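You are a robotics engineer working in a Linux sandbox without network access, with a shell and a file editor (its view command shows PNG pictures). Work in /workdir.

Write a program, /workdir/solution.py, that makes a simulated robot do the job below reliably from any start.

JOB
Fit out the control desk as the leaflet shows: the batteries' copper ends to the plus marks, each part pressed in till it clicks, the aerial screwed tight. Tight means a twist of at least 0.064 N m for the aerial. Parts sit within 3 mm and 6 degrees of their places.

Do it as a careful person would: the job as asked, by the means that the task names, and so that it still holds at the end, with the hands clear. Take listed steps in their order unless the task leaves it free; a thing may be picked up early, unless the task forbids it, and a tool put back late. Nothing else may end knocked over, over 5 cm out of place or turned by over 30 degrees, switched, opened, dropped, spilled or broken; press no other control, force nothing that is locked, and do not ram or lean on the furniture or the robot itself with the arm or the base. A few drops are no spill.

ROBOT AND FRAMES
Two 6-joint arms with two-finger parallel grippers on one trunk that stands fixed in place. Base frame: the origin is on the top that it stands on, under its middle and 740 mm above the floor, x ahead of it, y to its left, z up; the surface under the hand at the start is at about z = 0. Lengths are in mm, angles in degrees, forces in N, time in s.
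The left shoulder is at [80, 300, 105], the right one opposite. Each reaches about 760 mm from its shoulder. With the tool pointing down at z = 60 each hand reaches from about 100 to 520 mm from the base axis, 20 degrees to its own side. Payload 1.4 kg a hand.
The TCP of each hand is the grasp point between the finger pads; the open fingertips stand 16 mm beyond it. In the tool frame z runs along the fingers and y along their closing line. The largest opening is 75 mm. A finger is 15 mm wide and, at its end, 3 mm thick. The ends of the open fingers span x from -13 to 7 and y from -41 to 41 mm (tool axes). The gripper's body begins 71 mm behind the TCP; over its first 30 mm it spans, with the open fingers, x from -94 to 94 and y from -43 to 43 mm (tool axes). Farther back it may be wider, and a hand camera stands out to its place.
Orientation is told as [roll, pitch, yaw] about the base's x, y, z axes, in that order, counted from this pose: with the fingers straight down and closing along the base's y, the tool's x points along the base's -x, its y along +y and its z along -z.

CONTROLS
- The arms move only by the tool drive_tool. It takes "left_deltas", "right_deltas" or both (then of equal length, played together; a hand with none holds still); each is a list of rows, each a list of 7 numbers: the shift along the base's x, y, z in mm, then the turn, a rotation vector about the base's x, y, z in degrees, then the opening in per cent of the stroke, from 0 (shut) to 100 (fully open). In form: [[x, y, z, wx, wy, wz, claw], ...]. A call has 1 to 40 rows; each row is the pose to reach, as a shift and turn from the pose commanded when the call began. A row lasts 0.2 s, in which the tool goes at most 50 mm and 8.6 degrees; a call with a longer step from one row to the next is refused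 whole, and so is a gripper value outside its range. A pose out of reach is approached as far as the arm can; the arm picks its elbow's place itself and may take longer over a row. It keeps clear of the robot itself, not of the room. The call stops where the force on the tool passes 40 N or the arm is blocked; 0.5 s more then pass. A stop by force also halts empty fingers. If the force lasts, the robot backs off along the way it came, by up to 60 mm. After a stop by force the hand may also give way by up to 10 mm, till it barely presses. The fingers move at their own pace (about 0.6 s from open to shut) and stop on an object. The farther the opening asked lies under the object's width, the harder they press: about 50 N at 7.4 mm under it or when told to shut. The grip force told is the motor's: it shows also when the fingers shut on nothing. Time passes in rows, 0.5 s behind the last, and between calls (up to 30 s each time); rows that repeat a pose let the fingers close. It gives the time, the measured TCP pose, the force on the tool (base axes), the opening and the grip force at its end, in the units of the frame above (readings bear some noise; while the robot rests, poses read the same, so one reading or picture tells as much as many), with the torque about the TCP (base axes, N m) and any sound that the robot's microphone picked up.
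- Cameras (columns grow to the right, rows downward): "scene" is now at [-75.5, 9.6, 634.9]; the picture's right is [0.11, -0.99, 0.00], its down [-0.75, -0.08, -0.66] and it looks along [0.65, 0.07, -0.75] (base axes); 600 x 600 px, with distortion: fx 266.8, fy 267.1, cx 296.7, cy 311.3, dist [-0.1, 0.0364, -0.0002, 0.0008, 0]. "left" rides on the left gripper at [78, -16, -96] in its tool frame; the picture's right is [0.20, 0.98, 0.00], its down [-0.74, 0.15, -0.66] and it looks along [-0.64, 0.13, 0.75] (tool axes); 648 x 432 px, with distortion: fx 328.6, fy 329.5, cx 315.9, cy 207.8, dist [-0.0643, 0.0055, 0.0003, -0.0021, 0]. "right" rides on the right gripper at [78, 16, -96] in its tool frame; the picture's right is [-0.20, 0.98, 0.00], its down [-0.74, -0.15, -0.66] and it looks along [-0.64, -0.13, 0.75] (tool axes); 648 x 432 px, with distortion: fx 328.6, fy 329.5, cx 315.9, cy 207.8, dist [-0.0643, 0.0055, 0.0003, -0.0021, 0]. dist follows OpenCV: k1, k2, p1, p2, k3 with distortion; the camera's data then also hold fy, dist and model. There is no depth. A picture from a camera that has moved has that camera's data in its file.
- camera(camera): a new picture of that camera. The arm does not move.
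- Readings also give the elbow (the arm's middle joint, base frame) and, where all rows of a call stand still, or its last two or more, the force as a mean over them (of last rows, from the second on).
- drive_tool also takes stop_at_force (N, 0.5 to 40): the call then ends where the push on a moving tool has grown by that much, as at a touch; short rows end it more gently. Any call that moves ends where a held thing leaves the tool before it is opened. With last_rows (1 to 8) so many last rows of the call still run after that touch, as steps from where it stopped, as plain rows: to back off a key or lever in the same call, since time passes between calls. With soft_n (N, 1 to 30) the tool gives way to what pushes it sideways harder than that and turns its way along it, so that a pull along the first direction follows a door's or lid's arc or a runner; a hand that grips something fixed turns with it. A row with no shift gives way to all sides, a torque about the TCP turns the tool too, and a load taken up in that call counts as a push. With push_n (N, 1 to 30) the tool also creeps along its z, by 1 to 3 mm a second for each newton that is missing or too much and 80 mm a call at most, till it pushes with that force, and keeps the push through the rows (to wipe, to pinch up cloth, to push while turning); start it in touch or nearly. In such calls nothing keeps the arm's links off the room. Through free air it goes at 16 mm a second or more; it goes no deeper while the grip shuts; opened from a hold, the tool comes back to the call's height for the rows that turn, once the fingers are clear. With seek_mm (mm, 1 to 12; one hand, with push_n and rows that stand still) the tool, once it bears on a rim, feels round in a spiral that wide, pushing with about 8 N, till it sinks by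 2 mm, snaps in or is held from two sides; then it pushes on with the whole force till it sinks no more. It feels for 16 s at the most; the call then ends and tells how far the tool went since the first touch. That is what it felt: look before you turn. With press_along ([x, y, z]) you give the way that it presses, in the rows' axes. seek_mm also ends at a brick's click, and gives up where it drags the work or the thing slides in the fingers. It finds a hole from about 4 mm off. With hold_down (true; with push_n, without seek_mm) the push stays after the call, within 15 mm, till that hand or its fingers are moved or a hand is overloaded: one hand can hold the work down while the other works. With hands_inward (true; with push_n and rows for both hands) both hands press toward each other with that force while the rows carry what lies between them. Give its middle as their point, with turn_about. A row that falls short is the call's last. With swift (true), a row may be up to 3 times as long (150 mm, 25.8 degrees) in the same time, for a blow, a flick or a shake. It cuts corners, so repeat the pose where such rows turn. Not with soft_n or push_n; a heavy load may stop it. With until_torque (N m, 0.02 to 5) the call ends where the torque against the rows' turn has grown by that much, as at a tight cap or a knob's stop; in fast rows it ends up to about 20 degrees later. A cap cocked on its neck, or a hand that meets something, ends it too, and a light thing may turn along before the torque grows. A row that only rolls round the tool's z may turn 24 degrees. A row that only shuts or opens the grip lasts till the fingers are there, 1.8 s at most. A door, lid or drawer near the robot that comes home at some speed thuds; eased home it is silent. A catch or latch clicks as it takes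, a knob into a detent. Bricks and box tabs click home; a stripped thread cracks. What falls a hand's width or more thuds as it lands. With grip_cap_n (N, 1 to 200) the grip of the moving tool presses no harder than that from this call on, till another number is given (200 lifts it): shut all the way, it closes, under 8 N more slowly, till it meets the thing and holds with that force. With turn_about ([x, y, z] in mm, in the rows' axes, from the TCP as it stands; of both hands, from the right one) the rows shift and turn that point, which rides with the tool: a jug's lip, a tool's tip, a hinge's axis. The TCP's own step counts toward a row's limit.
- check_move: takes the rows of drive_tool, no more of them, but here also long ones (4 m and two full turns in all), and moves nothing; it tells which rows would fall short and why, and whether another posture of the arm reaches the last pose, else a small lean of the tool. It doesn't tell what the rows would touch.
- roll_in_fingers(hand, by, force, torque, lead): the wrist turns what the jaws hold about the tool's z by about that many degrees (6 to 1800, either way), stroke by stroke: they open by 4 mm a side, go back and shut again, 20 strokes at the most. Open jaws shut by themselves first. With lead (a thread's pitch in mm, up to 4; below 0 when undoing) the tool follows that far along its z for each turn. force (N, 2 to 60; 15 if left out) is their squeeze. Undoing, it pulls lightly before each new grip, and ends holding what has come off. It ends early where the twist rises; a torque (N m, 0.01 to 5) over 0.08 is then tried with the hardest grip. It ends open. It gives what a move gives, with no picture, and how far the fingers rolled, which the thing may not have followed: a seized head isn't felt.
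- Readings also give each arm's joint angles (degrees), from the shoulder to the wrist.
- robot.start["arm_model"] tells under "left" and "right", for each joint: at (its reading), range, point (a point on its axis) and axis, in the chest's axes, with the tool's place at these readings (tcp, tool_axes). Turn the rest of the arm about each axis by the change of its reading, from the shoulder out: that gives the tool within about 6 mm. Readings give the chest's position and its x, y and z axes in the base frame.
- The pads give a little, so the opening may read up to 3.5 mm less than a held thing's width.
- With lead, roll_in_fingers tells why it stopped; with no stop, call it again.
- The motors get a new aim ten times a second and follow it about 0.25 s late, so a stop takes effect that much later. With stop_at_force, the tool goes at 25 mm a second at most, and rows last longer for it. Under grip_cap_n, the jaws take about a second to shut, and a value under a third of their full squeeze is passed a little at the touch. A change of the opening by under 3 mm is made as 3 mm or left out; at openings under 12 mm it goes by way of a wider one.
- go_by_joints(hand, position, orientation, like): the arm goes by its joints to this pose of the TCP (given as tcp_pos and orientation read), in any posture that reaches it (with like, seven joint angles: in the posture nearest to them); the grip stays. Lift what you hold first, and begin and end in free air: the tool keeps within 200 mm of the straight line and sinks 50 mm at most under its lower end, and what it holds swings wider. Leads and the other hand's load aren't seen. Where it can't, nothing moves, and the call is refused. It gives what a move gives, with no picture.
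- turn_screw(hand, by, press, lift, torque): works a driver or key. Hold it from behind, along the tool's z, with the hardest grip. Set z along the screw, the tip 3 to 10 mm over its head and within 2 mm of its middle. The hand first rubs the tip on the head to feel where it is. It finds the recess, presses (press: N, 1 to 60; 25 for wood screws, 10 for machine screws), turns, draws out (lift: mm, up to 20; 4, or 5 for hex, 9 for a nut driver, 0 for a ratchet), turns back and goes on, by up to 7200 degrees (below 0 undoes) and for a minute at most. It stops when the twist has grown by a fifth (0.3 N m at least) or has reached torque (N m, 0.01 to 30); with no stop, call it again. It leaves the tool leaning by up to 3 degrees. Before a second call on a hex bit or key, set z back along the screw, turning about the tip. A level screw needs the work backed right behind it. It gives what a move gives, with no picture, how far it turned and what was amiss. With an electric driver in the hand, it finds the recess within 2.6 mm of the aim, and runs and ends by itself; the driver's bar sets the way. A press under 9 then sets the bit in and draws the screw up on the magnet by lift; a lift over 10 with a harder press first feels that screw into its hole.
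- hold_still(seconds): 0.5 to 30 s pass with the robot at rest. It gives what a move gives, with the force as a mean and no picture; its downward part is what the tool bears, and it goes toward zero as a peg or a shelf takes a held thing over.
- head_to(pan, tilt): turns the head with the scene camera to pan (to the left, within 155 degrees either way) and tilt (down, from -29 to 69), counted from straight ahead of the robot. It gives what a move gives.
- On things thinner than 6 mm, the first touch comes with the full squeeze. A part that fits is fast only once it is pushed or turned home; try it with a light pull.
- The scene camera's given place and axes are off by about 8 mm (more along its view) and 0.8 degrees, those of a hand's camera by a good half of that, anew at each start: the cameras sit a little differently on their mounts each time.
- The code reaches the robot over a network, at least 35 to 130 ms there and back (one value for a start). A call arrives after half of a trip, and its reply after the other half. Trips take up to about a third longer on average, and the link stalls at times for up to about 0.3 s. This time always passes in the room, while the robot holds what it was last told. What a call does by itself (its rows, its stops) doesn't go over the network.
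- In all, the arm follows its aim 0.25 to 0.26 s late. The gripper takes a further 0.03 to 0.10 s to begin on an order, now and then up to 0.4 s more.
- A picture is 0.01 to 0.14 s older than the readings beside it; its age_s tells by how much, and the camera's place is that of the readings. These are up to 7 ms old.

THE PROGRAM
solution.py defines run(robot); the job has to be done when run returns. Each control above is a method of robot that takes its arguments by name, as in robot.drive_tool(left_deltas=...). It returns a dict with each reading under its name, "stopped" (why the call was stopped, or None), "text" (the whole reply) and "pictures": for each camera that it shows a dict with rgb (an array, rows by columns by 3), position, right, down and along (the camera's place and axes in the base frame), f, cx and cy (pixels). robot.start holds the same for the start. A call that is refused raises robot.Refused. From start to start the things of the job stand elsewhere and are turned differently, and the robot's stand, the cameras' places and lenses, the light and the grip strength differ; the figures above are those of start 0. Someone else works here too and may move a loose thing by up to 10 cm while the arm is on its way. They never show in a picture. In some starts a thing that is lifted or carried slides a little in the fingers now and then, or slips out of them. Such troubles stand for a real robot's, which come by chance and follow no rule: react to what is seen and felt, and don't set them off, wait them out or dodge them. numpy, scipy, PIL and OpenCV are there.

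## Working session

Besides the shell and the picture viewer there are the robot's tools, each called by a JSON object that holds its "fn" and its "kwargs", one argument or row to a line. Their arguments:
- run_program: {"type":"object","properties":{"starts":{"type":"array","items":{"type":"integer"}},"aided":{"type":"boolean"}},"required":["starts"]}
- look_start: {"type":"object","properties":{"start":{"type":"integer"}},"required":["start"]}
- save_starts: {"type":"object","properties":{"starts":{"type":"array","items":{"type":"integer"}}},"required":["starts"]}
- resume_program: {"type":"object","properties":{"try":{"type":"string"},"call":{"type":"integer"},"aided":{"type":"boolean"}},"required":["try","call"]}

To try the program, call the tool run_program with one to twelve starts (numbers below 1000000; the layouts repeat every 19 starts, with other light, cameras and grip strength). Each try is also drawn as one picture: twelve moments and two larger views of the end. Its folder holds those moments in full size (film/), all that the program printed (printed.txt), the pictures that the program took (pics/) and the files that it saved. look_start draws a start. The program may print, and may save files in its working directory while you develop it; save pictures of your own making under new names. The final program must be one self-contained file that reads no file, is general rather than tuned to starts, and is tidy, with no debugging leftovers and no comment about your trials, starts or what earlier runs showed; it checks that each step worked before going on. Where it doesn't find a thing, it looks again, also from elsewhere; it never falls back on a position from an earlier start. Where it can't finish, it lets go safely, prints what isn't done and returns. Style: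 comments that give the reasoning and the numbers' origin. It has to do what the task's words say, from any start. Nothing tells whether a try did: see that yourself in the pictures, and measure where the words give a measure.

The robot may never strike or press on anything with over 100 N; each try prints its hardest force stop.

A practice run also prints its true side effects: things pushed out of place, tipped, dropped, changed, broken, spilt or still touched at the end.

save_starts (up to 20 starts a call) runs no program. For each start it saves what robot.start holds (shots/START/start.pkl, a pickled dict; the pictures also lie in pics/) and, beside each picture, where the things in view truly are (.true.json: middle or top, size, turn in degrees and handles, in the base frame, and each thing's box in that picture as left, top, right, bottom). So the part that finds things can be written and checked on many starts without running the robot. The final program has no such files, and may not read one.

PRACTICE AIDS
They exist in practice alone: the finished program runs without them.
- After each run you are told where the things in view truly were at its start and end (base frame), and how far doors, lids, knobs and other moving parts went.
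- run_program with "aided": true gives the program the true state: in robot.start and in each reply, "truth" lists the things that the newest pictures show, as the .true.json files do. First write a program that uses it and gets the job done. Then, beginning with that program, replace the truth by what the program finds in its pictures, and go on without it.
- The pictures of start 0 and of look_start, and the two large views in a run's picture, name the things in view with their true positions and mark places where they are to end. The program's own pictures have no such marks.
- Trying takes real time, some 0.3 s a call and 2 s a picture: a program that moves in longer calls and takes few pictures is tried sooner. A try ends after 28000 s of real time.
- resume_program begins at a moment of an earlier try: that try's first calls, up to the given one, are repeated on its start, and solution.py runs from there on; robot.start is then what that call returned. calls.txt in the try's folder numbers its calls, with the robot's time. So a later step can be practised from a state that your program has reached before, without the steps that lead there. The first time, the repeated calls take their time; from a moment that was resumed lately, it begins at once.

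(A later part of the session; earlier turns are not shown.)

```bash
cd /workdir && cat src/47_parts.py src/48_finding.py src/50_space.py
```

```text
# ---------------------------------------------------------------------------
# The parts. Each has its own frame, with z up as it sits on the desk. Outlines were
# fitted to hand-camera pictures from several sides; they are true to about 0.2 mm.
# ---------------------------------------------------------------------------

STILL = np.eye(4)
PAD_X = -1.0  # the middle of the pads near the tips


def grasp(point, yaw, tilt, reach):
    """The tool's pose on a part, closing on point; the tips end reach beyond it."""
    return shift(*point) @ rot_z(yaw) @ rot_y(tilt) @ TOOL_DOWN @ shift(-PAD_X, 0, reach - TIP)


def grasps(points, yaws, tilts, reaches, width):
    return [(grasp(*choice), width) for choice in itertools.product(points, yaws, tilts, reaches)]


def spread_out(points, spacing):
    """Some of the points, such that none of the others is farther than spacing from one."""
    chosen, distance = [], norm(points - points.mean(0)) + spacing
    while distance.max() > spacing:
        chosen.append(points[distance.argmax()])
        distance = np.minimum(distance, norm(points - chosen[-1])) if len(chosen) > 1 else norm(points - chosen[0])
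    return np.array(chosen)


class Kind:
    """What is known of one kind of part.

    solids: the first has the colour that is looked for first. bulk: its boxes, for keeping clear.
    rests: the ways it can lie on level ground, the usual ones first. steady: which of them to set it down in.
    twins: turns that leave it the same for gripping and fitting.
    holds: (tool pose, width) of its grasps.
    lip: the height of a foot that isn't part of its outline.
    """

    def __init__(self, name, solids, bulk, rests, twins, holds, creases=False, lip=0.0, steady=(0, 1)):
        self.name, self.bulk, self.twins, self.lip = name, bulk, np.array(twins), lip
        self.shape, self.colour = Shape(solids, creases), solids[0].colour
        self.mark = np.concatenate([solid.corners for solid in solids if solid.colour == self.colour])
        self.middle = (self.shape.corners.min(0) + self.shape.corners.max(0)) / 2
        self.rests = [rest @ shift(*-self.middle) for rest in rests]
        self.rests = [shift(z=lip - apply(rest, self.shape.corners)[:, 2].min()) @ rest for rest in self.rests]
        self.steady = [rest for order, rest in enumerate(self.rests) if order in steady]
        self.holds, self.widths = (np.array(column) for column in zip(*holds))
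        self.rims = np.concatenate([solid.samples[::2, 0] for solid in solids])
        self.skin = spread_out(np.concatenate([solid.samples[:, 0] for solid in solids]), 7.0)
        self.spheres = np.c_[self.skin, np.ones(len(self.skin))]
        self.fill = [(solid.colour, spread_out(0.7 * solid.samples[:, 0] + 0.3 * solid.corners.mean(0), 5.0))
                     for solid in solids]


def lying(solid):
    return Solid(apply(rot_y(90), solid.corners), solid.colour)


ALL_ROUND = rot_z(np.arange(0, 360, 15))
SQUARE = (0, 90, 180, 270)


def either_way(*angles):
    return sorted({sign * angle for angle in angles for sign in (1, -1)}, key=abs)


BATTERY = Kind(
    "battery",
    [lying(lathed([(7.9, 6.8), (23.2, 6.8), (23.7, 6.3)], "copper")), lying(lathed([(-25, 6.3), (-24.5, 6.8), (7.9, 6.8)], "dark"))],
    [drum(rot_y(90), 7, (-25, 25))], [STILL], rot_x([0, 8, -8, 16, -16]),
    grasps([(0, 0, 0)], (0, 180), either_way(0, 12, 24), (4.0,), 14.0)
    + grasps([(0, 0, 0)], (90, 270), either_way(0, 20, 40), (3.0,), 50.0))  # by its ends, out of tight places
COVER = Kind(
    "battery cover",
    [block((-62, 62), (-42, 42), (6.2, 9), "slate"), block((-21.7, 21.7), (-6.5, 6.5), (9, 21.8), "slate")],
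    [box(STILL, (-62, 62), (-42, 42), (0, 9)), box(STILL, (-22, 22), (-6.5, 6.5), (9, 22))], [STILL], rot_z([0, 180]),
    grasps([(0, 0, 17)], (0, 180), either_way(0, 12, 24), (4.5,), 13.0), creases=True, lip=6.2)
RADIO = Kind(
    "radio module",
    [chamfered((-21.6, 21.6), (-10.6, 10.6), (0, 34), 2.2, 0.7, "blue"), chamfered((-15, -9), (5, 15.1), (0, 33.7), 2.0, 0, "blue")],
    [box(STILL, (-21.6, 21.6), (-10.6, 10.6), (0, 34)), box(STILL, (-15, -9), (10, 15.1), (0, 34))],
    [STILL, rot_x(90), rot_y(-8.4) @ rot_x(-90), rot_y(90), rot_y(-90), rot_x(180)], [STILL],
    grasps([(0, 0, 26)], (90, 270), either_way(0, 18, 35, 45, 55), (6.0,), 43.2)
    + grasps([(0, 0, 17)], (90, 270), either_way(70, 90, 110), (5.0,), 43.2)
    + grasps([(6, 0, 26)], (0,), either_way(0, 15), (8.0,), 21.2) + grasps([(11, 0, 26)], (180,), either_way(0, 15), (8.0,), 21.2),
    creases=True)
KNOB = Kind(
    "trim knob",
    [lathed([(3, 11.8), (16.6, 11.8), (19, 10.7)], "green"), lathed([(0, 13.1), (2.4, 13.1), (4, 11.8)], "green")],
    [drum(STILL, 12, (0, 19))], [STILL, rot_x(95), rot_x(180)], ALL_ROUND,
    grasps([(0, 0, 12)], (0,), either_way(0, 15, 30, 45, 55, 90), (6.0,), 23.6))
PLUG = Kind(
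    "arming plug",
    [lathed([(17, 7.1), (30, 7.1)], "red"), lathed([(28.5, 7.1), (30.2, 8.8), (34.1, 8.8), (36, 6.7)], "red"),
     lathed([(13, 8.6), (16, 8.6), (17.5, 7.1)], "red"), lathed([(0, 3), (1, 3.9), (13, 3.9)], "gold")],
    [drum(STILL, 8.8, (13, 36)), drum(STILL, 4, (0, 13))], [STILL, rot_x(90.5), rot_x(180)], ALL_ROUND,
    grasps([(0, 0, 32)], (0,), either_way(0, 15, 30), (8.0,), 17.6)
    + grasps([(0, 0, 32)], (0,), either_way(45, 55, 70, 90, 110), (4.5,), 17.6), steady=(1,))  # upright only in its stand
JOYSTICK = Kind(
    "joystick module",
    [lathed([(44.2, 4), (46.2, 7.9), (53.5, 7.9), (56, 5.4)], "orange"), chamfered((-15.6, 15.6), (-15.6, 15.6), (0, 24.5), 1.5, 0, "dark"),
     lathed([(24.5, 11), (28.5, 8.3), (31, 3.5)], "dark")],
    [box(STILL, (-15.6, 15.6), (-15.6, 15.6), (0, 24.5)), drum(STILL, 8, (24.5, 56))], [STILL, rot_x(90)], rot_z(SQUARE),
    grasps([(0, 0, 21)], (0,), either_way(0, 15), (4.5,), 31.2)
    + grasps([(0, 0, 17)], (0,), either_way(30, 40, 50, 60, 75, 90, 110), (7.0,), 31.2))
AERIAL = Kind(
    "aerial",
    [lathed([(0, 8.8), (12, 8.8)], "gold"), lathed([(12, 6.8), (28.6, 6.8), (34, 4.9)], "dark"),
     lathed([(28.6, 5), (88.5, 3.7), (91.5, 2)], "dark")],
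    [drum(STILL, 9, (0, 29)), drum(STILL, 5, (29, 92))], [STILL, rot_x(86)], ALL_ROUND,
    grasps([(0, 0, 46)], (0,), (0,), (12.0,), 9.8) + grasps([(0, 0, 24)], (0,), either_way(40, 45, 50, 70, 90), (4.0,), 13.6))
KINDS = (BATTERY, COVER, RADIO, KNOB, PLUG, JOYSTICK, AERIAL)  # in the leaflet's order


class Seat:
    """A part's place on the desk. depth: how far above it the part meets its socket."""

    def __init__(self, kind, place, height, depth):
        self.kind, self.local, self.depth = kind, shift(*place, height), depth
        self.filled = False


def all_seats():
    return ([Seat(BATTERY, place, -13, 10) for place in CRADLES]
            + [Seat(COVER, BAY, -6.2, 6.2), Seat(RADIO, RADIO_POCKET, -14, 14), Seat(KNOB, TRIM_SHAFT, 2.5, 11.5),
               Seat(PLUG, KEY_HOLE, -13, 13)]
            + [Seat(JOYSTICK, place, -14, 14) for place in STICK_POCKETS] + [Seat(AERIAL, AERIAL_STUD, 3, 8)])


# ---------------------------------------------------------------------------
# Finding a loose part: blobs of its colour, then guesses at how it lies, then edge fits
# ---------------------------------------------------------------------------


class Ground:
    """What parts lie on: the table, and terraces on it given as (pose of the top, half sizes)."""

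    def __init__(self, *terraces):
        self.terraces = terraces
        self.levels = [0.0] + [pose[2, 3] for pose, _ in terraces]

    def height(self, points):
        flat = points.reshape(-1, 3)
        height = np.zeros(len(flat))
        for pose, half in self.terraces:
            height[(abs(apply(inverse(pose), flat)[:, :2]) < half).all(1)] = pose[2, 3]
        return height.reshape(points.shape[:-1])

    def lift(self, kind, poses):
        """How far a part at each of the poses has to go up (or down) to just touch what is under it."""
        points = apply(poses, kind.rims)
        height = self.height(points)
        under = height < apply(poses, [kind.middle])[..., 2] + 5  # anything higher is a wall beside it
        return (np.where(under, height, 0.0) + kind.lip - points[..., 2]).max(-1)


def come_to_rest(kind, pose, ground):
    """Lowers a part that lies level onto the ground, or tips it over an edge."""
    middle = apply(pose, [kind.middle])[0]
    tips = [STILL]
    if np.ptp(ground.height(apply(pose, kind.rims))) > 0:
        tips += [rot_z(way) @ rot_y(angle) @ rot_z(-way) for angle in range(2, 22, 2)
                 for way in heading(pose[:2, 0]) + np.array((0, 180) if kind is BATTERY else SQUARE)]
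    poses = shift(*middle) @ np.array(tips) @ shift(*-middle) @ pose
    lift = ground.lift(kind, poses)
    return shift(z=lift.min()) @ poses[lift.argmin()]


def colour_match(view, kind, poses):
    """For each pose, how well the picture has the part's colours where they would be."""
    matches = []
    for colour in dict(kind.fill):
        pixels = view.project(apply(poses, np.concatenate([points for own, points in kind.fill if own == colour])))
        shown = view.shows(pixels)
        matches.append(((view.lookup(view.like(colour), pixels) * shown).sum(-1) + 0.5) / (shown.sum(-1) + 1))
    return np.mean(matches, 0)


# The word on the radio's top, a millimetre to each character.
RADIO_LABEL = ("#####....#....####...#...###..",
               "##.##...###...##.##..#..##.##.",
               "#...##..###...#...#######...##",
               "#####..#####..#...#######...##",
               "#####..#####..#...####.##...##",
               "#..##..##..#####.##..#..##.##.",
               "#...#..#...#..####...#...###..")


def label_match(view, pose):
    """The correlation of the picture with the word on the radio's top; 0 if that face doesn't show."""
    ink = np.array([[letter == "#" for letter in row] for row in RADIO_LABEL], float)
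    y, x = grid(np.arange(3, -4, -1), np.arange(-14.5, 15))
    points = np.c_[x, y, np.full(len(x), 34)]
    shown = view.sees(apply(pose, points))
    if unit(view.eye - apply(pose, points).mean(0)) @ pose[:3, 2] < 0.2 or shown.mean() < 0.5:
        return 0.0
    slips = shift(*grid(*[np.arange(-2, 2.1, 0.5)] * 2))  # the pose may be that far off
    rgb = view.lookup(view.rgb, view.project(apply(pose @ slips, points[shown])))
    return np.corrcoef(ink.ravel()[shown], rgb[..., 0] / (rgb[..., 2] + 0.02))[0, 1:].max()


def right_way_round(view, pose):
    """The radio's outline is nearly the same four ways round; the word on its top tells them apart."""
    fits = [fit_loose(view, RADIO, pose @ shift(z=17) @ turn @ shift(z=-17), 4.0)
            for turn in (STILL, rot_x(180), rot_y(180), rot_z(180))]
    matches = [label_match(view, each.pose) for each in fits]
    if max(matches) > 0.5:
        return [fits[np.argmax(matches)]]
    for each in fits:  # a bare end face is the underside; with neither end in view it stays in doubt
        facing = unit(view.eye - apply(each.pose, [RADIO.middle])[0]) @ each.pose[:3, 2]
        legible = norm(view.eye - pose[:3, 3]) < 260 and each.pose[2, 2] > -0.5
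        each.score *= np.interp(facing * legible, [-0.45, -0.25, 0.25, 0.45], [0.85, 0.55, 0.55, 0.3])
    return fits


def judged(view, kind, found):
    """Adds a score of 0..1 to a fit: edges found and colours met, less where much of the part is hidden."""
    seen = view.sees(apply(found.pose, kind.skin)).mean()
    found.score = found.share * min(1.0, colour_match(view, kind, found.pose) / 0.75) * ramp(seen, 0.1, 0.6)
    found.view = view
    return found


def fit_loose(view, kind, pose, reach=5.0):
    """Fits a part that rests on something. reach: how many mm it may be off."""
    tipped = min(angle_between(pose[2, :3], rest[2, :3]) for rest in kind.rests) > 1.5
    lean = 4.0 if tipped else 1.0
    pixels = max(3.0, reach * view.focal[0] / norm(pose[:3, 3] - view.eye))
    return judged(view, kind, fit(kind.shape, pose, [view], [10, 10, 2.5, lean, lean, 15], (pixels, pixels / 2 + 1, 2.5, 2)))


def blobs(view, kind):
    """The pixels of each patch of the part's colour that has about the right size."""
    mask = (view.like(kind.colour) > 0.45) & (view.blocked == 0)
    mask = cv2.morphologyEx(mask.astype(np.uint8), cv2.MORPH_CLOSE, np.ones((5, 5), np.uint8))
    for outline in cv2.findContours(mask, cv2.RETR_EXTERNAL, cv2.CHAIN_APPROX_SIMPLE)[0]:
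        area, pixels = cv2.contourArea(outline), outline[:, 0].astype(float)
        if area > 6:
            spot = view.on_plane([pixels.mean(0)], 20.0)
            distance = norm(spot[0] - view.eye)
            full = np.prod(np.sort(np.ptp(kind.mark, axis=0))[1:]) * (view.focal[0] / distance) ** 2
            if 0.1 * full < area < 3.5 * full and distance < 900:
                yield pixels


COMPASS = rot_z(np.arange(0, 360, 30))[:, :2, 0]


def guesses(view, kind, blob, rest, ground, height):
    """The likeliest poses of a part that lies so on ground of this height, if the blob is its mark."""
    reach = (blob @ COMPASS.T).max(0)
    middle = 2 * reach @ COMPASS / len(COMPASS)
    ray = view.rays([middle])[0]
    poses = rot_z(np.arange(0, 360, 10)) @ rest
    marks = apply(poses, [(kind.mark.min(0) + kind.mark.max(0)) / 2])[:, 0]
    spot = view.on_plane([middle], marks[0, 2] + height)
    if height not in ground.height(spot + np.c_[10 * COMPASS, np.zeros(len(COMPASS))]):
        return
    poses[:, :3, 3] += spot - marks
    misfit = abs((view.project(apply(poses, kind.mark)) @ COMPASS.T).max(1) - reach).mean(1) / np.ptp(blob, axis=0).mean()
    match = colour_match(view, kind, poses) - misfit
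    peaks = np.flatnonzero((match >= np.roll(match, 1)) & (match >= np.roll(match, -1)) & (match > 0.35))
    for pose in poses[peaks[np.argsort(-match[peaks])][:3 if kind is RADIO else 1]]:
        rested = come_to_rest(kind, pose, ground)
        yield shift(*ray[:2] * (rested - pose)[2, 3] / ray[2]) @ rested


def find_loose(view, kind, ground, wanted):
    """Fits for the parts of this kind that lie on the ground, at places for which wanted() holds."""
    if kind is COVER:
        return find_cover(view, ground, wanted)
    found = []
    for blob in blobs(view, kind):
        if not wanted(view.on_plane([blob.mean(0)] * 3, np.array([10.0, 35.0, 60.0]))).any():
            continue
        fits = []
        for (order, rest), height in itertools.product(enumerate(kind.rests), ground.levels):
            for pose in guesses(view, kind, blob, rest, ground, height):
                if wanted(apply(pose, [kind.middle]))[0]:
                    fits.append(fit_loose(view, kind, pose))
                    fits[-1].score *= 1.0 if order < 2 else 0.9  # the odd ways only come of a fall
        if not fits:
            continue
        best = max(fits, key=lambda f: f.score * f.count**0.3)
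        if kind is RADIO:
            fits = right_way_round(view, best.pose)
        elif kind is JOYSTICK and best.pose[2, 2] > 0.9:  # its round cap says nothing of its turn
            fits += [fit_loose(view, kind, best.pose @ rot_z(turn)) for turn in (22, 45, 68)]
        found.append(max(fits, key=lambda f: f.score * f.count**0.3))
    return found


def find_cover(view, ground, wanted):
    """The cover is nearly the mat's colour, so its guesses come from its outline."""
    rim = Edges.rectangle((0, 0, 9), (62, 42), "any", 12.0)
    plate = np.c_[(*grid((-45, -15, 15, 45), (-28, 28)), np.full(8, 9))]
    x, y = grid(np.arange(40, 560, 6.0), np.arange(-520, 520, 6.0))
    spots = np.c_[x, y, np.zeros(len(x))]
    spots[:, 2] = np.where(ground.height(spots) > BOARD_TOP, DESK_TOP, BOARD_TOP)  # it spans the bay
    spots = spots[view.sees(spots + 20 * UP) & wanted(spots) & (norm(spots - view.eye) < 520)]
    slate = cv2.blur(view.like("slate"), (9, 9))
    spots = spots[view.lookup(slate, view.project(spots + 15 * UP)) > 0.25]
    if not len(spots):
        return []
    field, starts = edge_field(view, 2.0), []
    for turn in rot_z(np.arange(0, 180, 5)):
        points = apply(turn, rim.points) + spots[:, None]
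        pixels = view.project(points)
        along = unit(view.project(points + apply(turn, rim.along)) - pixels)
        scores = edge_scores(view, field, pixels, along[..., ::-1] * [1, -1])
        scores *= view.lookup(slate, view.project(apply(turn, plate) + spots[:, None])).mean(1) + 0.3
        starts.append((scores.max(), shift(*spots[scores.argmax()]) @ turn))
    starts.sort(key=lambda start: -start[0])
    fits = [fit_loose(view, COVER, rested, 7.0) for _, pose in starts[:3] for rested in (pose, come_to_rest(COVER, pose, ground))]
    return [max(fits, key=lambda f: f.score)]


def slide(x, z, swing):
    """How a part can move between flat pads, which pinch it 8 mm beyond the TCP."""
    return shift(x, 0, z + 8) @ rot_y(swing) @ shift(z=-8)


SLIDES = [slide(*move) for move in ((0, 0, 0), (5, 0, 0), (-5, 0, 0), (0, 5, 0), (0, -5, 0), (0, 10, 0))]
SLIDES += [slide(0, 0, swing) for swing in either_way(7, 15, 28)]
WIDE_SWINGS = [slide(0, 0, swing) for swing in either_way(42, 56, 70, 85)]


def support(view, kind, pose):
    """-1..1: each edge that is there speaks for the pose, each wrong colour just inside an edge against it.

    An edge that is lost against a background of the part's own colour says nothing.
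    """
    _, pixels, normals, colours = view.edges_of(kind.shape, pose)
    if len(pixels) < 8:
        return -1.0
    found, clear = view.nearest_edges(pixels, normals, colours, 2)
    evidence = clear * ramp(abs(found), 1.4, 0.6)
    for colour in set(colours) - {"any", "slate"}:
        chosen = colours == colour
        own = np.max([view.lookup(view.like(colour), pixels[chosen] - k * normals[chosen]) for k in (2, 3.5)], 0)
        evidence[chosen] = evidence[chosen] * (0.5 + 0.5 * own) - (1 - evidence[chosen]) * (1 - own)
    return evidence.mean()


def find_in_hand(view, kind, tool, in_hand, earlier):
    """How a part lies in the fingers: (pose in the tool's frame, support).

    earlier: how it lay in the pictures since it was taken. A change from those has to be plain
    to be believed, as holes and printed marks behind the part offer edges of the same shape.
    """
    turn = np.kron(np.eye(2), tool[:3, :3])

    def fitted(start, mm):
        spread = np.array([mm, 0.2, mm, 0.3, 2 * mm, 0.3] if earlier else [mm, 0.7, mm, 1.5, 2 * mm, 1.5])
        found = fit(kind.shape, tool @ start, [view], turn @ np.diag(spread**-2) @ turn.T, (3 * mm + 2, 2 * mm + 1, 3, 2))
        return inverse(tool) @ found.pose

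    def doubt(pose):
        mm = min(norm(apply(pose, kind.skin) - apply(before, kind.skin)).mean() for before in [in_hand, *earlier])
        return min(0.06 * mm, 0.12 + 0.01 * mm, 0.25) + 0.04 * (mm > 0) if earlier else min(0.015 * mm, 0.2)

    def best_of(poses):
        return max(((pose, support(view, kind, tool @ pose)) for pose in poses), key=lambda each: each[1] - doubt(each[0]))

    pose, score = best_of([*earlier[::-1], fitted(in_hand, 1.2)])
    for moves, enough in ((SLIDES, 0.85), (WIDE_SWINGS, 0.3)):
        if score < enough:
            pose, score = best_of([pose, *[fitted(move @ in_hand, 2.5) for move in moves]])
    return pose, score


# ---------------------------------------------------------------------------
# Keeping clear: the arm is a set of spheres (x, y, z, radius), all else is boxes and drums
# ---------------------------------------------------------------------------

FAR = 40.0  # clearances are only told apart up to here

# One finger, with y counted from its pad: points on its skin near the tip, spheres farther up.
# It is a broad blade, flat toward the camera and flaring to a heel on the other side.
FINGER_SPHERES = np.array(
    [(x, y, z, 0.0) for z, back, thick in ((16, -4.2, 2.7), (7, -12, 4.3), (-2, -19.5, 5.9), (-12, -28, 7.6))
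     for x in (FRONT, (FRONT + back) / 2, back) for y in (0, thick)]
    + [(x, r, z, r + 2) for z, back, r in ((-24, -41, 6.5), (-38, -60, 9.0), (-54, -80, 13.0))
       for x in np.linspace(FRONT - r, back + r, 3)]
    + [(-88, y, -57, 8.0) for y in (6, 21)])
BODY_SPHERES = np.array(
    [(x, y, -75, 17.0) for x in (-79, -44, -9) for y in (-30, 0, 30)]
    + [(-44, 0, z, 33.0) for z in (-110, -145, -180)] + [(-82, 0, -98, 17.0), (20, 0, -128, 20.0)])


def carried(pose, spheres):
    centres = apply(pose, spheres[:, :3])
    return np.concatenate([centres, np.broadcast_to(spheres[:, 3:], centres.shape[:-1] + (1,))], -1)


def hand_spheres(hand, width):
    fingers = [(FINGER_SPHERES + [0, width / 2, 0, 0]) * [1, side, 1, 1] for side in (-1, 1)]
    return np.concatenate([*fingers, BODY_SPHERES, [(88, -18 * SIDE[hand], -108, 20.0), (54, -11 * SIDE[hand], -119, 16.0)]])


def link_spheres(hand, q):
    """Spheres along the forearm and the wrist."""
    _, elbow, pitch, _, _ = link_frames(hand, q)
    forearm = np.array([(x, 0, FOREARM[1], 38.0) for x in np.linspace(60, FOREARM[0], 5)])
    return np.concatenate([carried(elbow, forearm), carried(pitch, np.array([(40, 0, 20, 36.0), (65, 0, 68, 46.0)]))], -2)


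def clearance(spheres, boxes, far=FAR):
    """The least distance from a set of spheres, or from each set of a stack, to any of the boxes; far at the most."""
    flat = spheres.reshape(-1, 4)
    room, low, bottom = np.full(len(flat), float(far)), np.arange(len(flat)), flat[:, 2] - flat[:, 3]
    extents = [abs(pose[:3, :3]) @ half[[0, -2, -1]] + far for pose, half in boxes]
    for (pose, half), extent in sorted(zip(boxes, extents), key=lambda each: -each[0][0][2, 3] - each[1][2]):
        middle = pose[:3, 3]
        low = low[bottom[low] < middle[2] + extent[2]]  # the boxes come tallest first
        near = low[abs(flat[low, 1] - middle[1]) - flat[low, 3] < extent[1]]
        near = near[abs(flat[near, 0] - middle[0]) - flat[near, 3] < extent[0]]
        local = (flat[near, :3] - middle) @ pose[:3, :3]
        beyond = (abs(local) if len(half) == 3 else np.c_[norm(local[:, :2]), abs(local[:, 2])]) - half
        distance = norm(np.maximum(beyond, 0)) + np.minimum(beyond.max(1), 0) - flat[near, 3]
        room[near] = np.minimum(room[near], distance)
    return room.reshape(spheres.shape[:-1]).min(-1)


def arm_boxes(hand, q):
    """Boxes round an arm that stands still."""
    shoulder, elbow, pitch, yaw, tool = link_frames(hand, q)
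    return [box(shoulder, (-45, 45), (-50, 50), (0, UPPER_ARM + 45)), box(elbow, (0, 280), (-45, 45), (-20, 100)),
            box(pitch, (0, 115), (-45, 45), (-45, 100)), box(tool, (-95, 110), (-65, 65), (-170, TIP))]


def own_clearance(hand, q):
    """How far the hand is from where the robot would refuse to bring it nearer to itself. Three balls
    and the robot's parts as rods are fitted to the answers of check_move, good to about 15 mm."""
    shoulder, *_, tool = link_frames(hand, q)
    balls = carried(tool, np.array([(-28, 0, -72, 92.0), (74, -17 * SIDE[hand], -120, 59), (-10, 0, 0, 60)]))
    centres, foot = balls[..., :3], BASE[hand]

    def beside(points, low, high):
        return norm(points - np.clip(points, low, high))

    upper_arm = beside(apply(inverse(shoulder), centres), (9, 0, 2), (9, 0, UPPER_ARM))
    base, plate = beside(centres - foot, (0, 0, 0), (0, 0, 72)) - 19, beside(centres - foot, (0, -85, 30), (0, 85, 30))
    pole, beam = beside(centres, (-27, 0, 0), (-27, 0, 700)), beside(centres, (0, -300, 12), (0, 300, 12))
    return (np.min([upper_arm, base, plate, pole, beam], 0) - balls[..., 3]).min(-1)


TABLE = box(np.eye(4), (-300, 900), (-900, 900), (-100, 0))
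CAMERA_POLE = drum(np.eye(4), 45, (0, 700))
BASE_PLATES = [box(shift(*foot), (-37, 37), (-100, 100), (0, 10)) for foot in BASE.values()]
ARM_FEET = [([lathed([(0, 40), (130, 40)], "dark", sides=8)], shift(*foot)) for foot in BASE.values()]
```

```bash
cd /workdir && cat src/55_arm.py src/60_bench.py
```

```text
# ---------------------------------------------------------------------------
# Moving one arm. Poses handed to an Arm are true ones; it turns them into readings.
# ---------------------------------------------------------------------------

ROW_MM, ROW_DEGREES = 42.0, 8.0  # a little under what one row may do
JOINT_STIFFNESS = np.array([80.0, 140.0, 70.0, 10.0, 10.0, 10.0])  # N m / rad, from pressing on a firm top


def poses_between(start, end, mm, degrees):
    """Evenly spaced poses on the straight way to end, the last being end."""
    step = gap(start, end)
    count = int(max(1, np.ceil(norm(step[:3]) / mm), np.ceil(norm(step[3:]) / degrees)))
    return [nudged(start, step * (k + 1) / count) for k in range(count)]


def joints_between(hand, start, end):
    """Joint angles on the straight way through joint space, one row apart."""
    probe = forward(hand, np.linspace(start, end, 9))
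    turns = np.degrees(Rotation.from_matrix(probe[1:, :3, :3] @ np.swapaxes(probe[:-1, :3, :3], 1, 2)).magnitude())
    rows = 8 * max(norm(np.diff(probe[:, :3, 3], axis=0)).max() / ROW_MM, turns.max() / ROW_DEGREES)
    return np.linspace(start, end, int(np.ceil(max(rows, abs(end - start).max() / 12, 1))) + 1)[1:]


class Setback(Exception):
    """A step didn't work out; the job goes on from whatever is seen next."""


class Stopped(Setback):
    """A call ended before its last row."""


class OutOfReach(Setback):
    pass


class Arm:
    def __init__(self, robot, hand, calibration):
        self.robot, self.hand, self.calibration = robot, hand, calibration
        self.mount, self.balance = nominal_mount(hand), np.ones(3)
        self.opening = OPEN  # as asked for
        self.load = None  # the Thing in the fingers
        self.in_hand = STILL  # its pose in the tool's frame
        self.earlier = []  # how it has been seen to lie there
        self.sounds = []
        self.note(robot.start)
        self.aim = self.read  # the commanded pose, which the rows count from

    def listen(self, reply):
        self.sounds += [line for line in reply.get("text", "").splitlines() if line.startswith("heard")]
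        return reply

    def heard(self, *words):
        return any(word in sound for sound in self.sounds for word in words)

    def note(self, reply):
        self.read = shift(*reply[self.hand + "_tcp_pos"])
        turn = Rotation.from_euler("xyz", reply[self.hand + "_orientation"], degrees=True)
        self.read[:3, :3] = turn.as_matrix() @ TOOL_DOWN[:3, :3]
        self.q = solve(self.hand, self.read)
        self.width = reply[self.hand + "_gripper_width"]
        self.force, self.moment = np.array(reply[self.hand + "_wrist_force"]), np.array(reply[self.hand + "_moment"])

    @property
    def tool(self):
        return self.calibration.tool(self.hand, self.q)

    def reading_for(self, tool):
        reading = forward(self.hand, self.calibration.joints(self.hand, tool))
        if not np.isfinite(reading).all():
            raise OutOfReach("a pose is out of reach")
        return reading

    def spheres(self, opening=0.0):
        """The hand and what it holds, in the tool's frame."""
        own = hand_spheres(self.hand, max(self.width, opening))
        return own if self.load is None else np.r_[own, carried(self.in_hand, self.load.kind.spheres)]

    def rows(self, aims):
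        return [[*map(float, gap(self.aim, aim)), 100 * self.opening / OPEN] for aim in aims]

    def play(self, aims, opening=None, **options):
        """Drives through the aims, one a row. The fingers go to a new opening half way."""
        kept = len(aims) // 2
        while len(aims):
            rows = self.rows(aims[:40])
            if opening is not None and kept < len(rows):
                self.opening = float(np.clip(opening, 0, OPEN))
                rows[max(kept, 0):] = self.rows(aims[max(kept, 0):40])
            # A rotation vector wraps round at half a turn, so a call ends before that.
            count = next((k for k, row in enumerate(rows) if norm(row[3:6]) > 170), len(rows))
            reply = self.listen(self.robot.drive_tool(**{self.hand + "_deltas": rows[:count]}, **options))
            self.note(reply)
            self.aim, aims, kept = aims[count - 1], aims[count:], kept - count
            if reply["stopped"]:
                self.aim = self.read
                raise Stopped(reply["stopped"])
            if "out of reach" in reply["text"]:
                self.aim = self.read
                raise OutOfReach("the arm fell short of a pose")

    def along(self, route):
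        """The aims along a route of read joint angles."""
        route = [solve(self.hand, self.aim), *route]
        return forward(self.hand, np.concatenate([joints_between(self.hand, a, b) for a, b in zip(route, route[1:])]))

    def follow(self, route, opening=None):
        """Drives through free air."""
        self.play(self.along(route), opening)
        mm, degrees = apart(self.aim, self.read)
        if mm > 6 or degrees > 2.5:  # more than friction explains: an earlier stop has moved the commanded pose
            self.aim = self.read

    def allows(self, aims):
        """Whether the robot itself would go through these aims. It only has to be asked near its own body."""
        if own_clearance(self.hand, solve(self.hand, np.array(aims))).min() > 45:
            return True
        return "short" not in self.listen(self.robot.check_move(**{self.hand + "_deltas": self.rows(aims)}))["text"]

    def can_pass(self, route, tools):
        """Whether it would follow the route and then go through these poses."""
        aims = self.along(route)
        return self.allows([*aims[::-1][::len(aims) // 30 + 1][::-1], *self.reading_for(tools)])

    def straight(self, tool, mm=12.0):
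        self.play(poses_between(self.aim, self.reading_for(tool), mm, 5.0))

    def ease(self, tool, steps):
        """Goes to the pose in a few short calls. Friction leaves the hand a millimetre or two
        off its command, so each call also makes up for most of the last one's miss."""
        start, way = self.read, gap(self.read, self.reading_for(tool))
        for done in range(steps):
            miss = gap(self.read, nudged(start, way * done / steps))
            self.play(poses_between(self.aim, nudged(self.aim, way / steps + 0.7 * miss), 6.0, 3.0))
        log("    ease miss", gap(self.tool, tool))  #DEV

    def lower(self, most):
        """Goes straight down in short steps until the hand no longer follows."""
        for _ in np.arange(0, most, 3.0):
            before = self.read[2, 3]
            self.play([shift(z=-3) @ self.aim])
            if before - self.read[2, 3] < 1.3:
                break

    def pushing(self, aim, force):
        """The command that makes the soft joints push the held part straight down while the hand stays at aim."""
        q = solve(self.hand, aim)
        tools = forward(self.hand, q + np.r_[np.zeros((1, 6)), 0.1 * np.eye(6)])
        heights = apply(tools @ self.in_hand, [self.load.kind.middle])[:, 0, 2]
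        levers = np.degrees(heights[0] - heights[1:]) / 0.1 / 1000  # m
        return forward(self.hand, np.clip(q + np.degrees(force * levers / JOINT_STIFFNESS), JOINT_MIN + 1, JOINT_MAX - 1))

    def grip(self, opening, **options):
        self.play([self.aim], opening, **options)

    def view(self, picture, tool=None):
        tool = self.tool if tool is None else tool
        view = View(picture, tool @ self.mount, self.balance)
        cover_hand(view, tool, self.width)
        return view

    def look(self):
        return self.view(self.listen(self.robot.camera(camera=self.hand))["pictures"][self.hand])


class Push:
    """A downward push on the held part, from where the arm has been lined up."""

    def __init__(self, arm):
        self.arm, self.rest, self.force = arm, arm.aim, 0.0

    def to(self, force):
        arm = self.arm
        self.rest = shift(z=arm.read[2, 3] - self.rest[2, 3]) @ self.rest  # it follows the part as that sinks
        aims = [arm.aim]
        for step in np.linspace(self.force, force, max(4, int(abs(force - self.force) / 5) + 2))[1:]:
            aims += poses_between(aims[-1], arm.pushing(self.rest, step), 25.0, ROW_DEGREES)
        if force > self.force and not arm.allows(aims):
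            raise OutOfReach("the arm can't push there")
        self.force = force
        arm.play(aims[1:] + aims[-1:])

    def release(self):
        """The links bend under a hard push, so the height at rest is only read under a light one."""
        if self.force > 8:
            self.to(2.0)
        self.to(0.0)


# ---------------------------------------------------------------------------
# What is known of the bench, kept up to date from every picture
# ---------------------------------------------------------------------------

FOUND = 0.42  # least score of a fit that is believed
SURE = 0.6  # from here on it needs no second look


class Thing:
    """A loose part. Its pose rests on the ground as that is known; in its last picture,
    which the arm's sag had placed a little wrongly, it seemed higher by rise."""

    def __init__(self, kind):
        self.kind, self.pose, self.rise = kind, STILL, 0.0
        self.score, self.view, self.range = 0.0, None, np.inf

    @property
    def place(self):
        return apply(self.pose, [self.kind.middle])[0]

    def update(self, found, ground):
        self.rise = -np.clip(ground.lift(self.kind, found.pose), -6, 6)
        self.pose, self.score, self.view = shift(z=-self.rise) @ found.pose, max(self.score, found.score), found.view
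        self.range = norm(self.place - found.view.eye)


class Bench:
    def __init__(self, picture):
        view = View(picture, None, neutralising(picture["rgb"]))
        board, board_score = board_from_above(view)
        desk, desk_score = desk_from_above(view, board.pose)
        log("scene", desk, board_score, desk_score)  #DEV
        if min(board_score, desk_score) < 0.4:
            raise Setback("the board and the desk aren't in view")
        self.board, self.leaflet = level(board.pose, BOARD_TOP), level(leaflet_from_above(view, board.pose).pose, 0.0)
        self.calibration = Calibration(desk)
        self.outline, self.seats, self.things = DeskOutline(), all_seats(), []
        self.plus = np.zeros(len(CRADLES))
        self.surveyed = self.desk_in_doubt = False
        self.spilled = False  # a part has been lost, so the desk's top has to be searched as well
        self.gone = []  # places near which a part has been lost
        self.failures = []  # (hand, tool pose, extra cost) of grasps and fits that went wrong

    @property
    def desk(self):
        return self.calibration.desk

    def move_all(self, change):
        """The calibration has shifted the frame in which everything was placed."""
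        self.board, self.leaflet = level(change @ self.board, BOARD_TOP), level(change @ self.leaflet, 0.0)
        for thing in self.things:
            thing.pose = change @ thing.pose

    def fitted(self):
        return [(seat.kind, self.desk @ seat.local) for seat in self.seats if seat.filled]

    def parts(self, without=None):
        """(kind, pose) of the loose and the fitted parts."""
        return [(thing.kind, thing.pose) for thing in self.things if thing is not without] + self.fitted()

    def ground(self):
        bay = self.desk @ shift(*BAY, COVER_TOP if self.outline.bay_covered else BAY_FLOOR)
        return Ground((self.board, BOARD_HALF), *[(self.desk, DESK_HALF), (bay, BAY_HALF)] * self.spilled)

    def floor(self):
        return [TABLE, *placed(self.board, [BOARD_SLAB, *BATTERY_PEGS])]

    def clutter(self, without=None):
        """All that stands on the ground, but for the desk."""
        boxes = [CAMERA_POLE, *BASE_PLATES, *placed(self.board, [STAND_BLOCK, *BESIDE_BOARD]), *placed(self.leaflet, [LEAFLET_SHEET])]
        boxes += [each for kind, pose in self.parts(without) for each in placed(pose, kind.bulk)]
        return boxes if self.surveyed else [*boxes, UNSEEN]

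    def obstacles(self, without=None):
        return [TABLE, *placed(self.board, [BOARD_SLAB]), *placed(self.desk, DESK_BULK), *self.clutter(without)]

    def blockers(self):
        return [(DESK_BODY, self.desk), (STAND_BODY, self.board), (LEAFLET_BODY, self.leaflet)]

    def in_zone(self, points):
        """Which points lie where loose parts can be: on or round the board, and not in a fitted part."""
        inside = (abs(apply(inverse(self.board), points)[:, :2]) < np.add(BOARD_HALF, ZONE_MARGIN)).all(1)
        for kind, pose in self.fitted():
            inside &= norm(points - apply(pose, [kind.middle])) > 11
        return inside

    def loose(self, kind):
        return [thing for thing in self.things if thing.kind is kind]

    def wanting(self, kind, score=0.0):
        """How many parts of this kind are neither fitted nor known this well."""
        return (sum(seat.kind is kind and not seat.filled for seat in self.seats)
                - sum(thing.score >= score for thing in self.loose(kind)))

    def doubt(self, thing):
        thing.score = min(thing.score, FOUND)

    def lose(self, thing, places):
        self.things.remove(thing)
        self.gone += places

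    def fill(self, seat, thing):
        seat.filled = True
        self.things.remove(thing)
        self.outline.bay_covered |= seat.kind is COVER

    def read_marks(self, view, desk):
        self.plus += plus_evidence(view, desk)
        for seat, evidence in zip(self.seats, self.plus):
            seat.local = shift(*seat.local[:3, 3]) @ rot_z(0 if evidence > 0 else 180)

    def absorb(self, view):
        """Follows the known things in a hand's picture, and looks for the missing ones."""
        self.follow_fixtures(view)
        for thing in list(self.things):
            self.follow_thing(view, thing)
        for kind in KINDS:
            if self.wanting(kind, SURE) > 0:
                for found in find_loose(view, kind, self.ground(), lambda points: self.in_zone(points) & view.sees(points)):
                    if found.score > FOUND:
                        self.add(kind, found)

    def follow_fixtures(self, view):
        slight = [3, 3, 1, 0.1, 0.1, 0.5]
        view.blockers = self.blockers()
        board = fit(MAT_OUTLINE, self.board, [view], slight, (10, 6, 3, 2))
        view.blockers = view.blockers[:1]
        leaflet = fit(LEAFLET_OUTLINE, self.leaflet, [view], slight, (10, 6, 3, 2))
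        if board.share > 0.5 and board.count > 20:
            self.board = level(board.pose, BOARD_TOP)
        if leaflet.share > 0.5 and leaflet.count > 20:
            self.leaflet = level(leaflet.pose, 0.0)
        view.blockers = self.blockers()

    def follow_thing(self, view, thing):
        kind, skin = thing.kind, apply(thing.pose, thing.kind.skin)
        distance, shown = norm(thing.place - view.eye), view.sees(skin)
        if distance > 330 or shown.mean() < 0.4:
            return
        found = fit_loose(view, kind, thing.pose, 7.0)
        if found.score > FOUND:
            if distance < max(220, thing.range):
                found.score = min(found.score, thing.score)  # following a fit doesn't settle which way round it is
                thing.update(found, self.ground())
            return
        for other, pose in self.parts(thing):
            shown &= ~hidden_by(other.shape.solids, pose, skin, view.eye, 3.0)
        if shown.mean() > 0.6 and distance < 260:
            log("    doubt", kind.name, thing.place, found.score, colour_match(view, kind, thing.pose))  #DEV
            self.doubt(thing)
            if colour_match(view, kind, thing.pose) < 0.2:
                self.lose(thing, [thing.place])

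    def add(self, kind, found):
        place = apply(found.pose, [kind.middle])[0]
        # Two parts can't be in one place; a lying joystick looks a little like a battery.
        rivals = [thing for thing in self.things if norm(thing.place - place) < (22 if thing.kind is kind else 16)]
        if any(thing.score >= found.score for thing in rivals) or not self.in_zone(place[None])[0]:
            return
        log("    found", kind.name, place, "up", found.pose[2, :3], round(found.score, 2), [t.kind.name for t in rivals])  #DEV
        new = next((thing for thing in rivals if thing.kind is kind), Thing(kind))
        new.update(found, self.ground())
        self.things = [thing for thing in self.things if thing not in rivals] + [new]
        if self.wanting(kind) < 0:  # there are no spare parts, so the weakest is a false or a stale one
            self.things.remove(min(self.loose(kind), key=lambda thing: thing.score))
```

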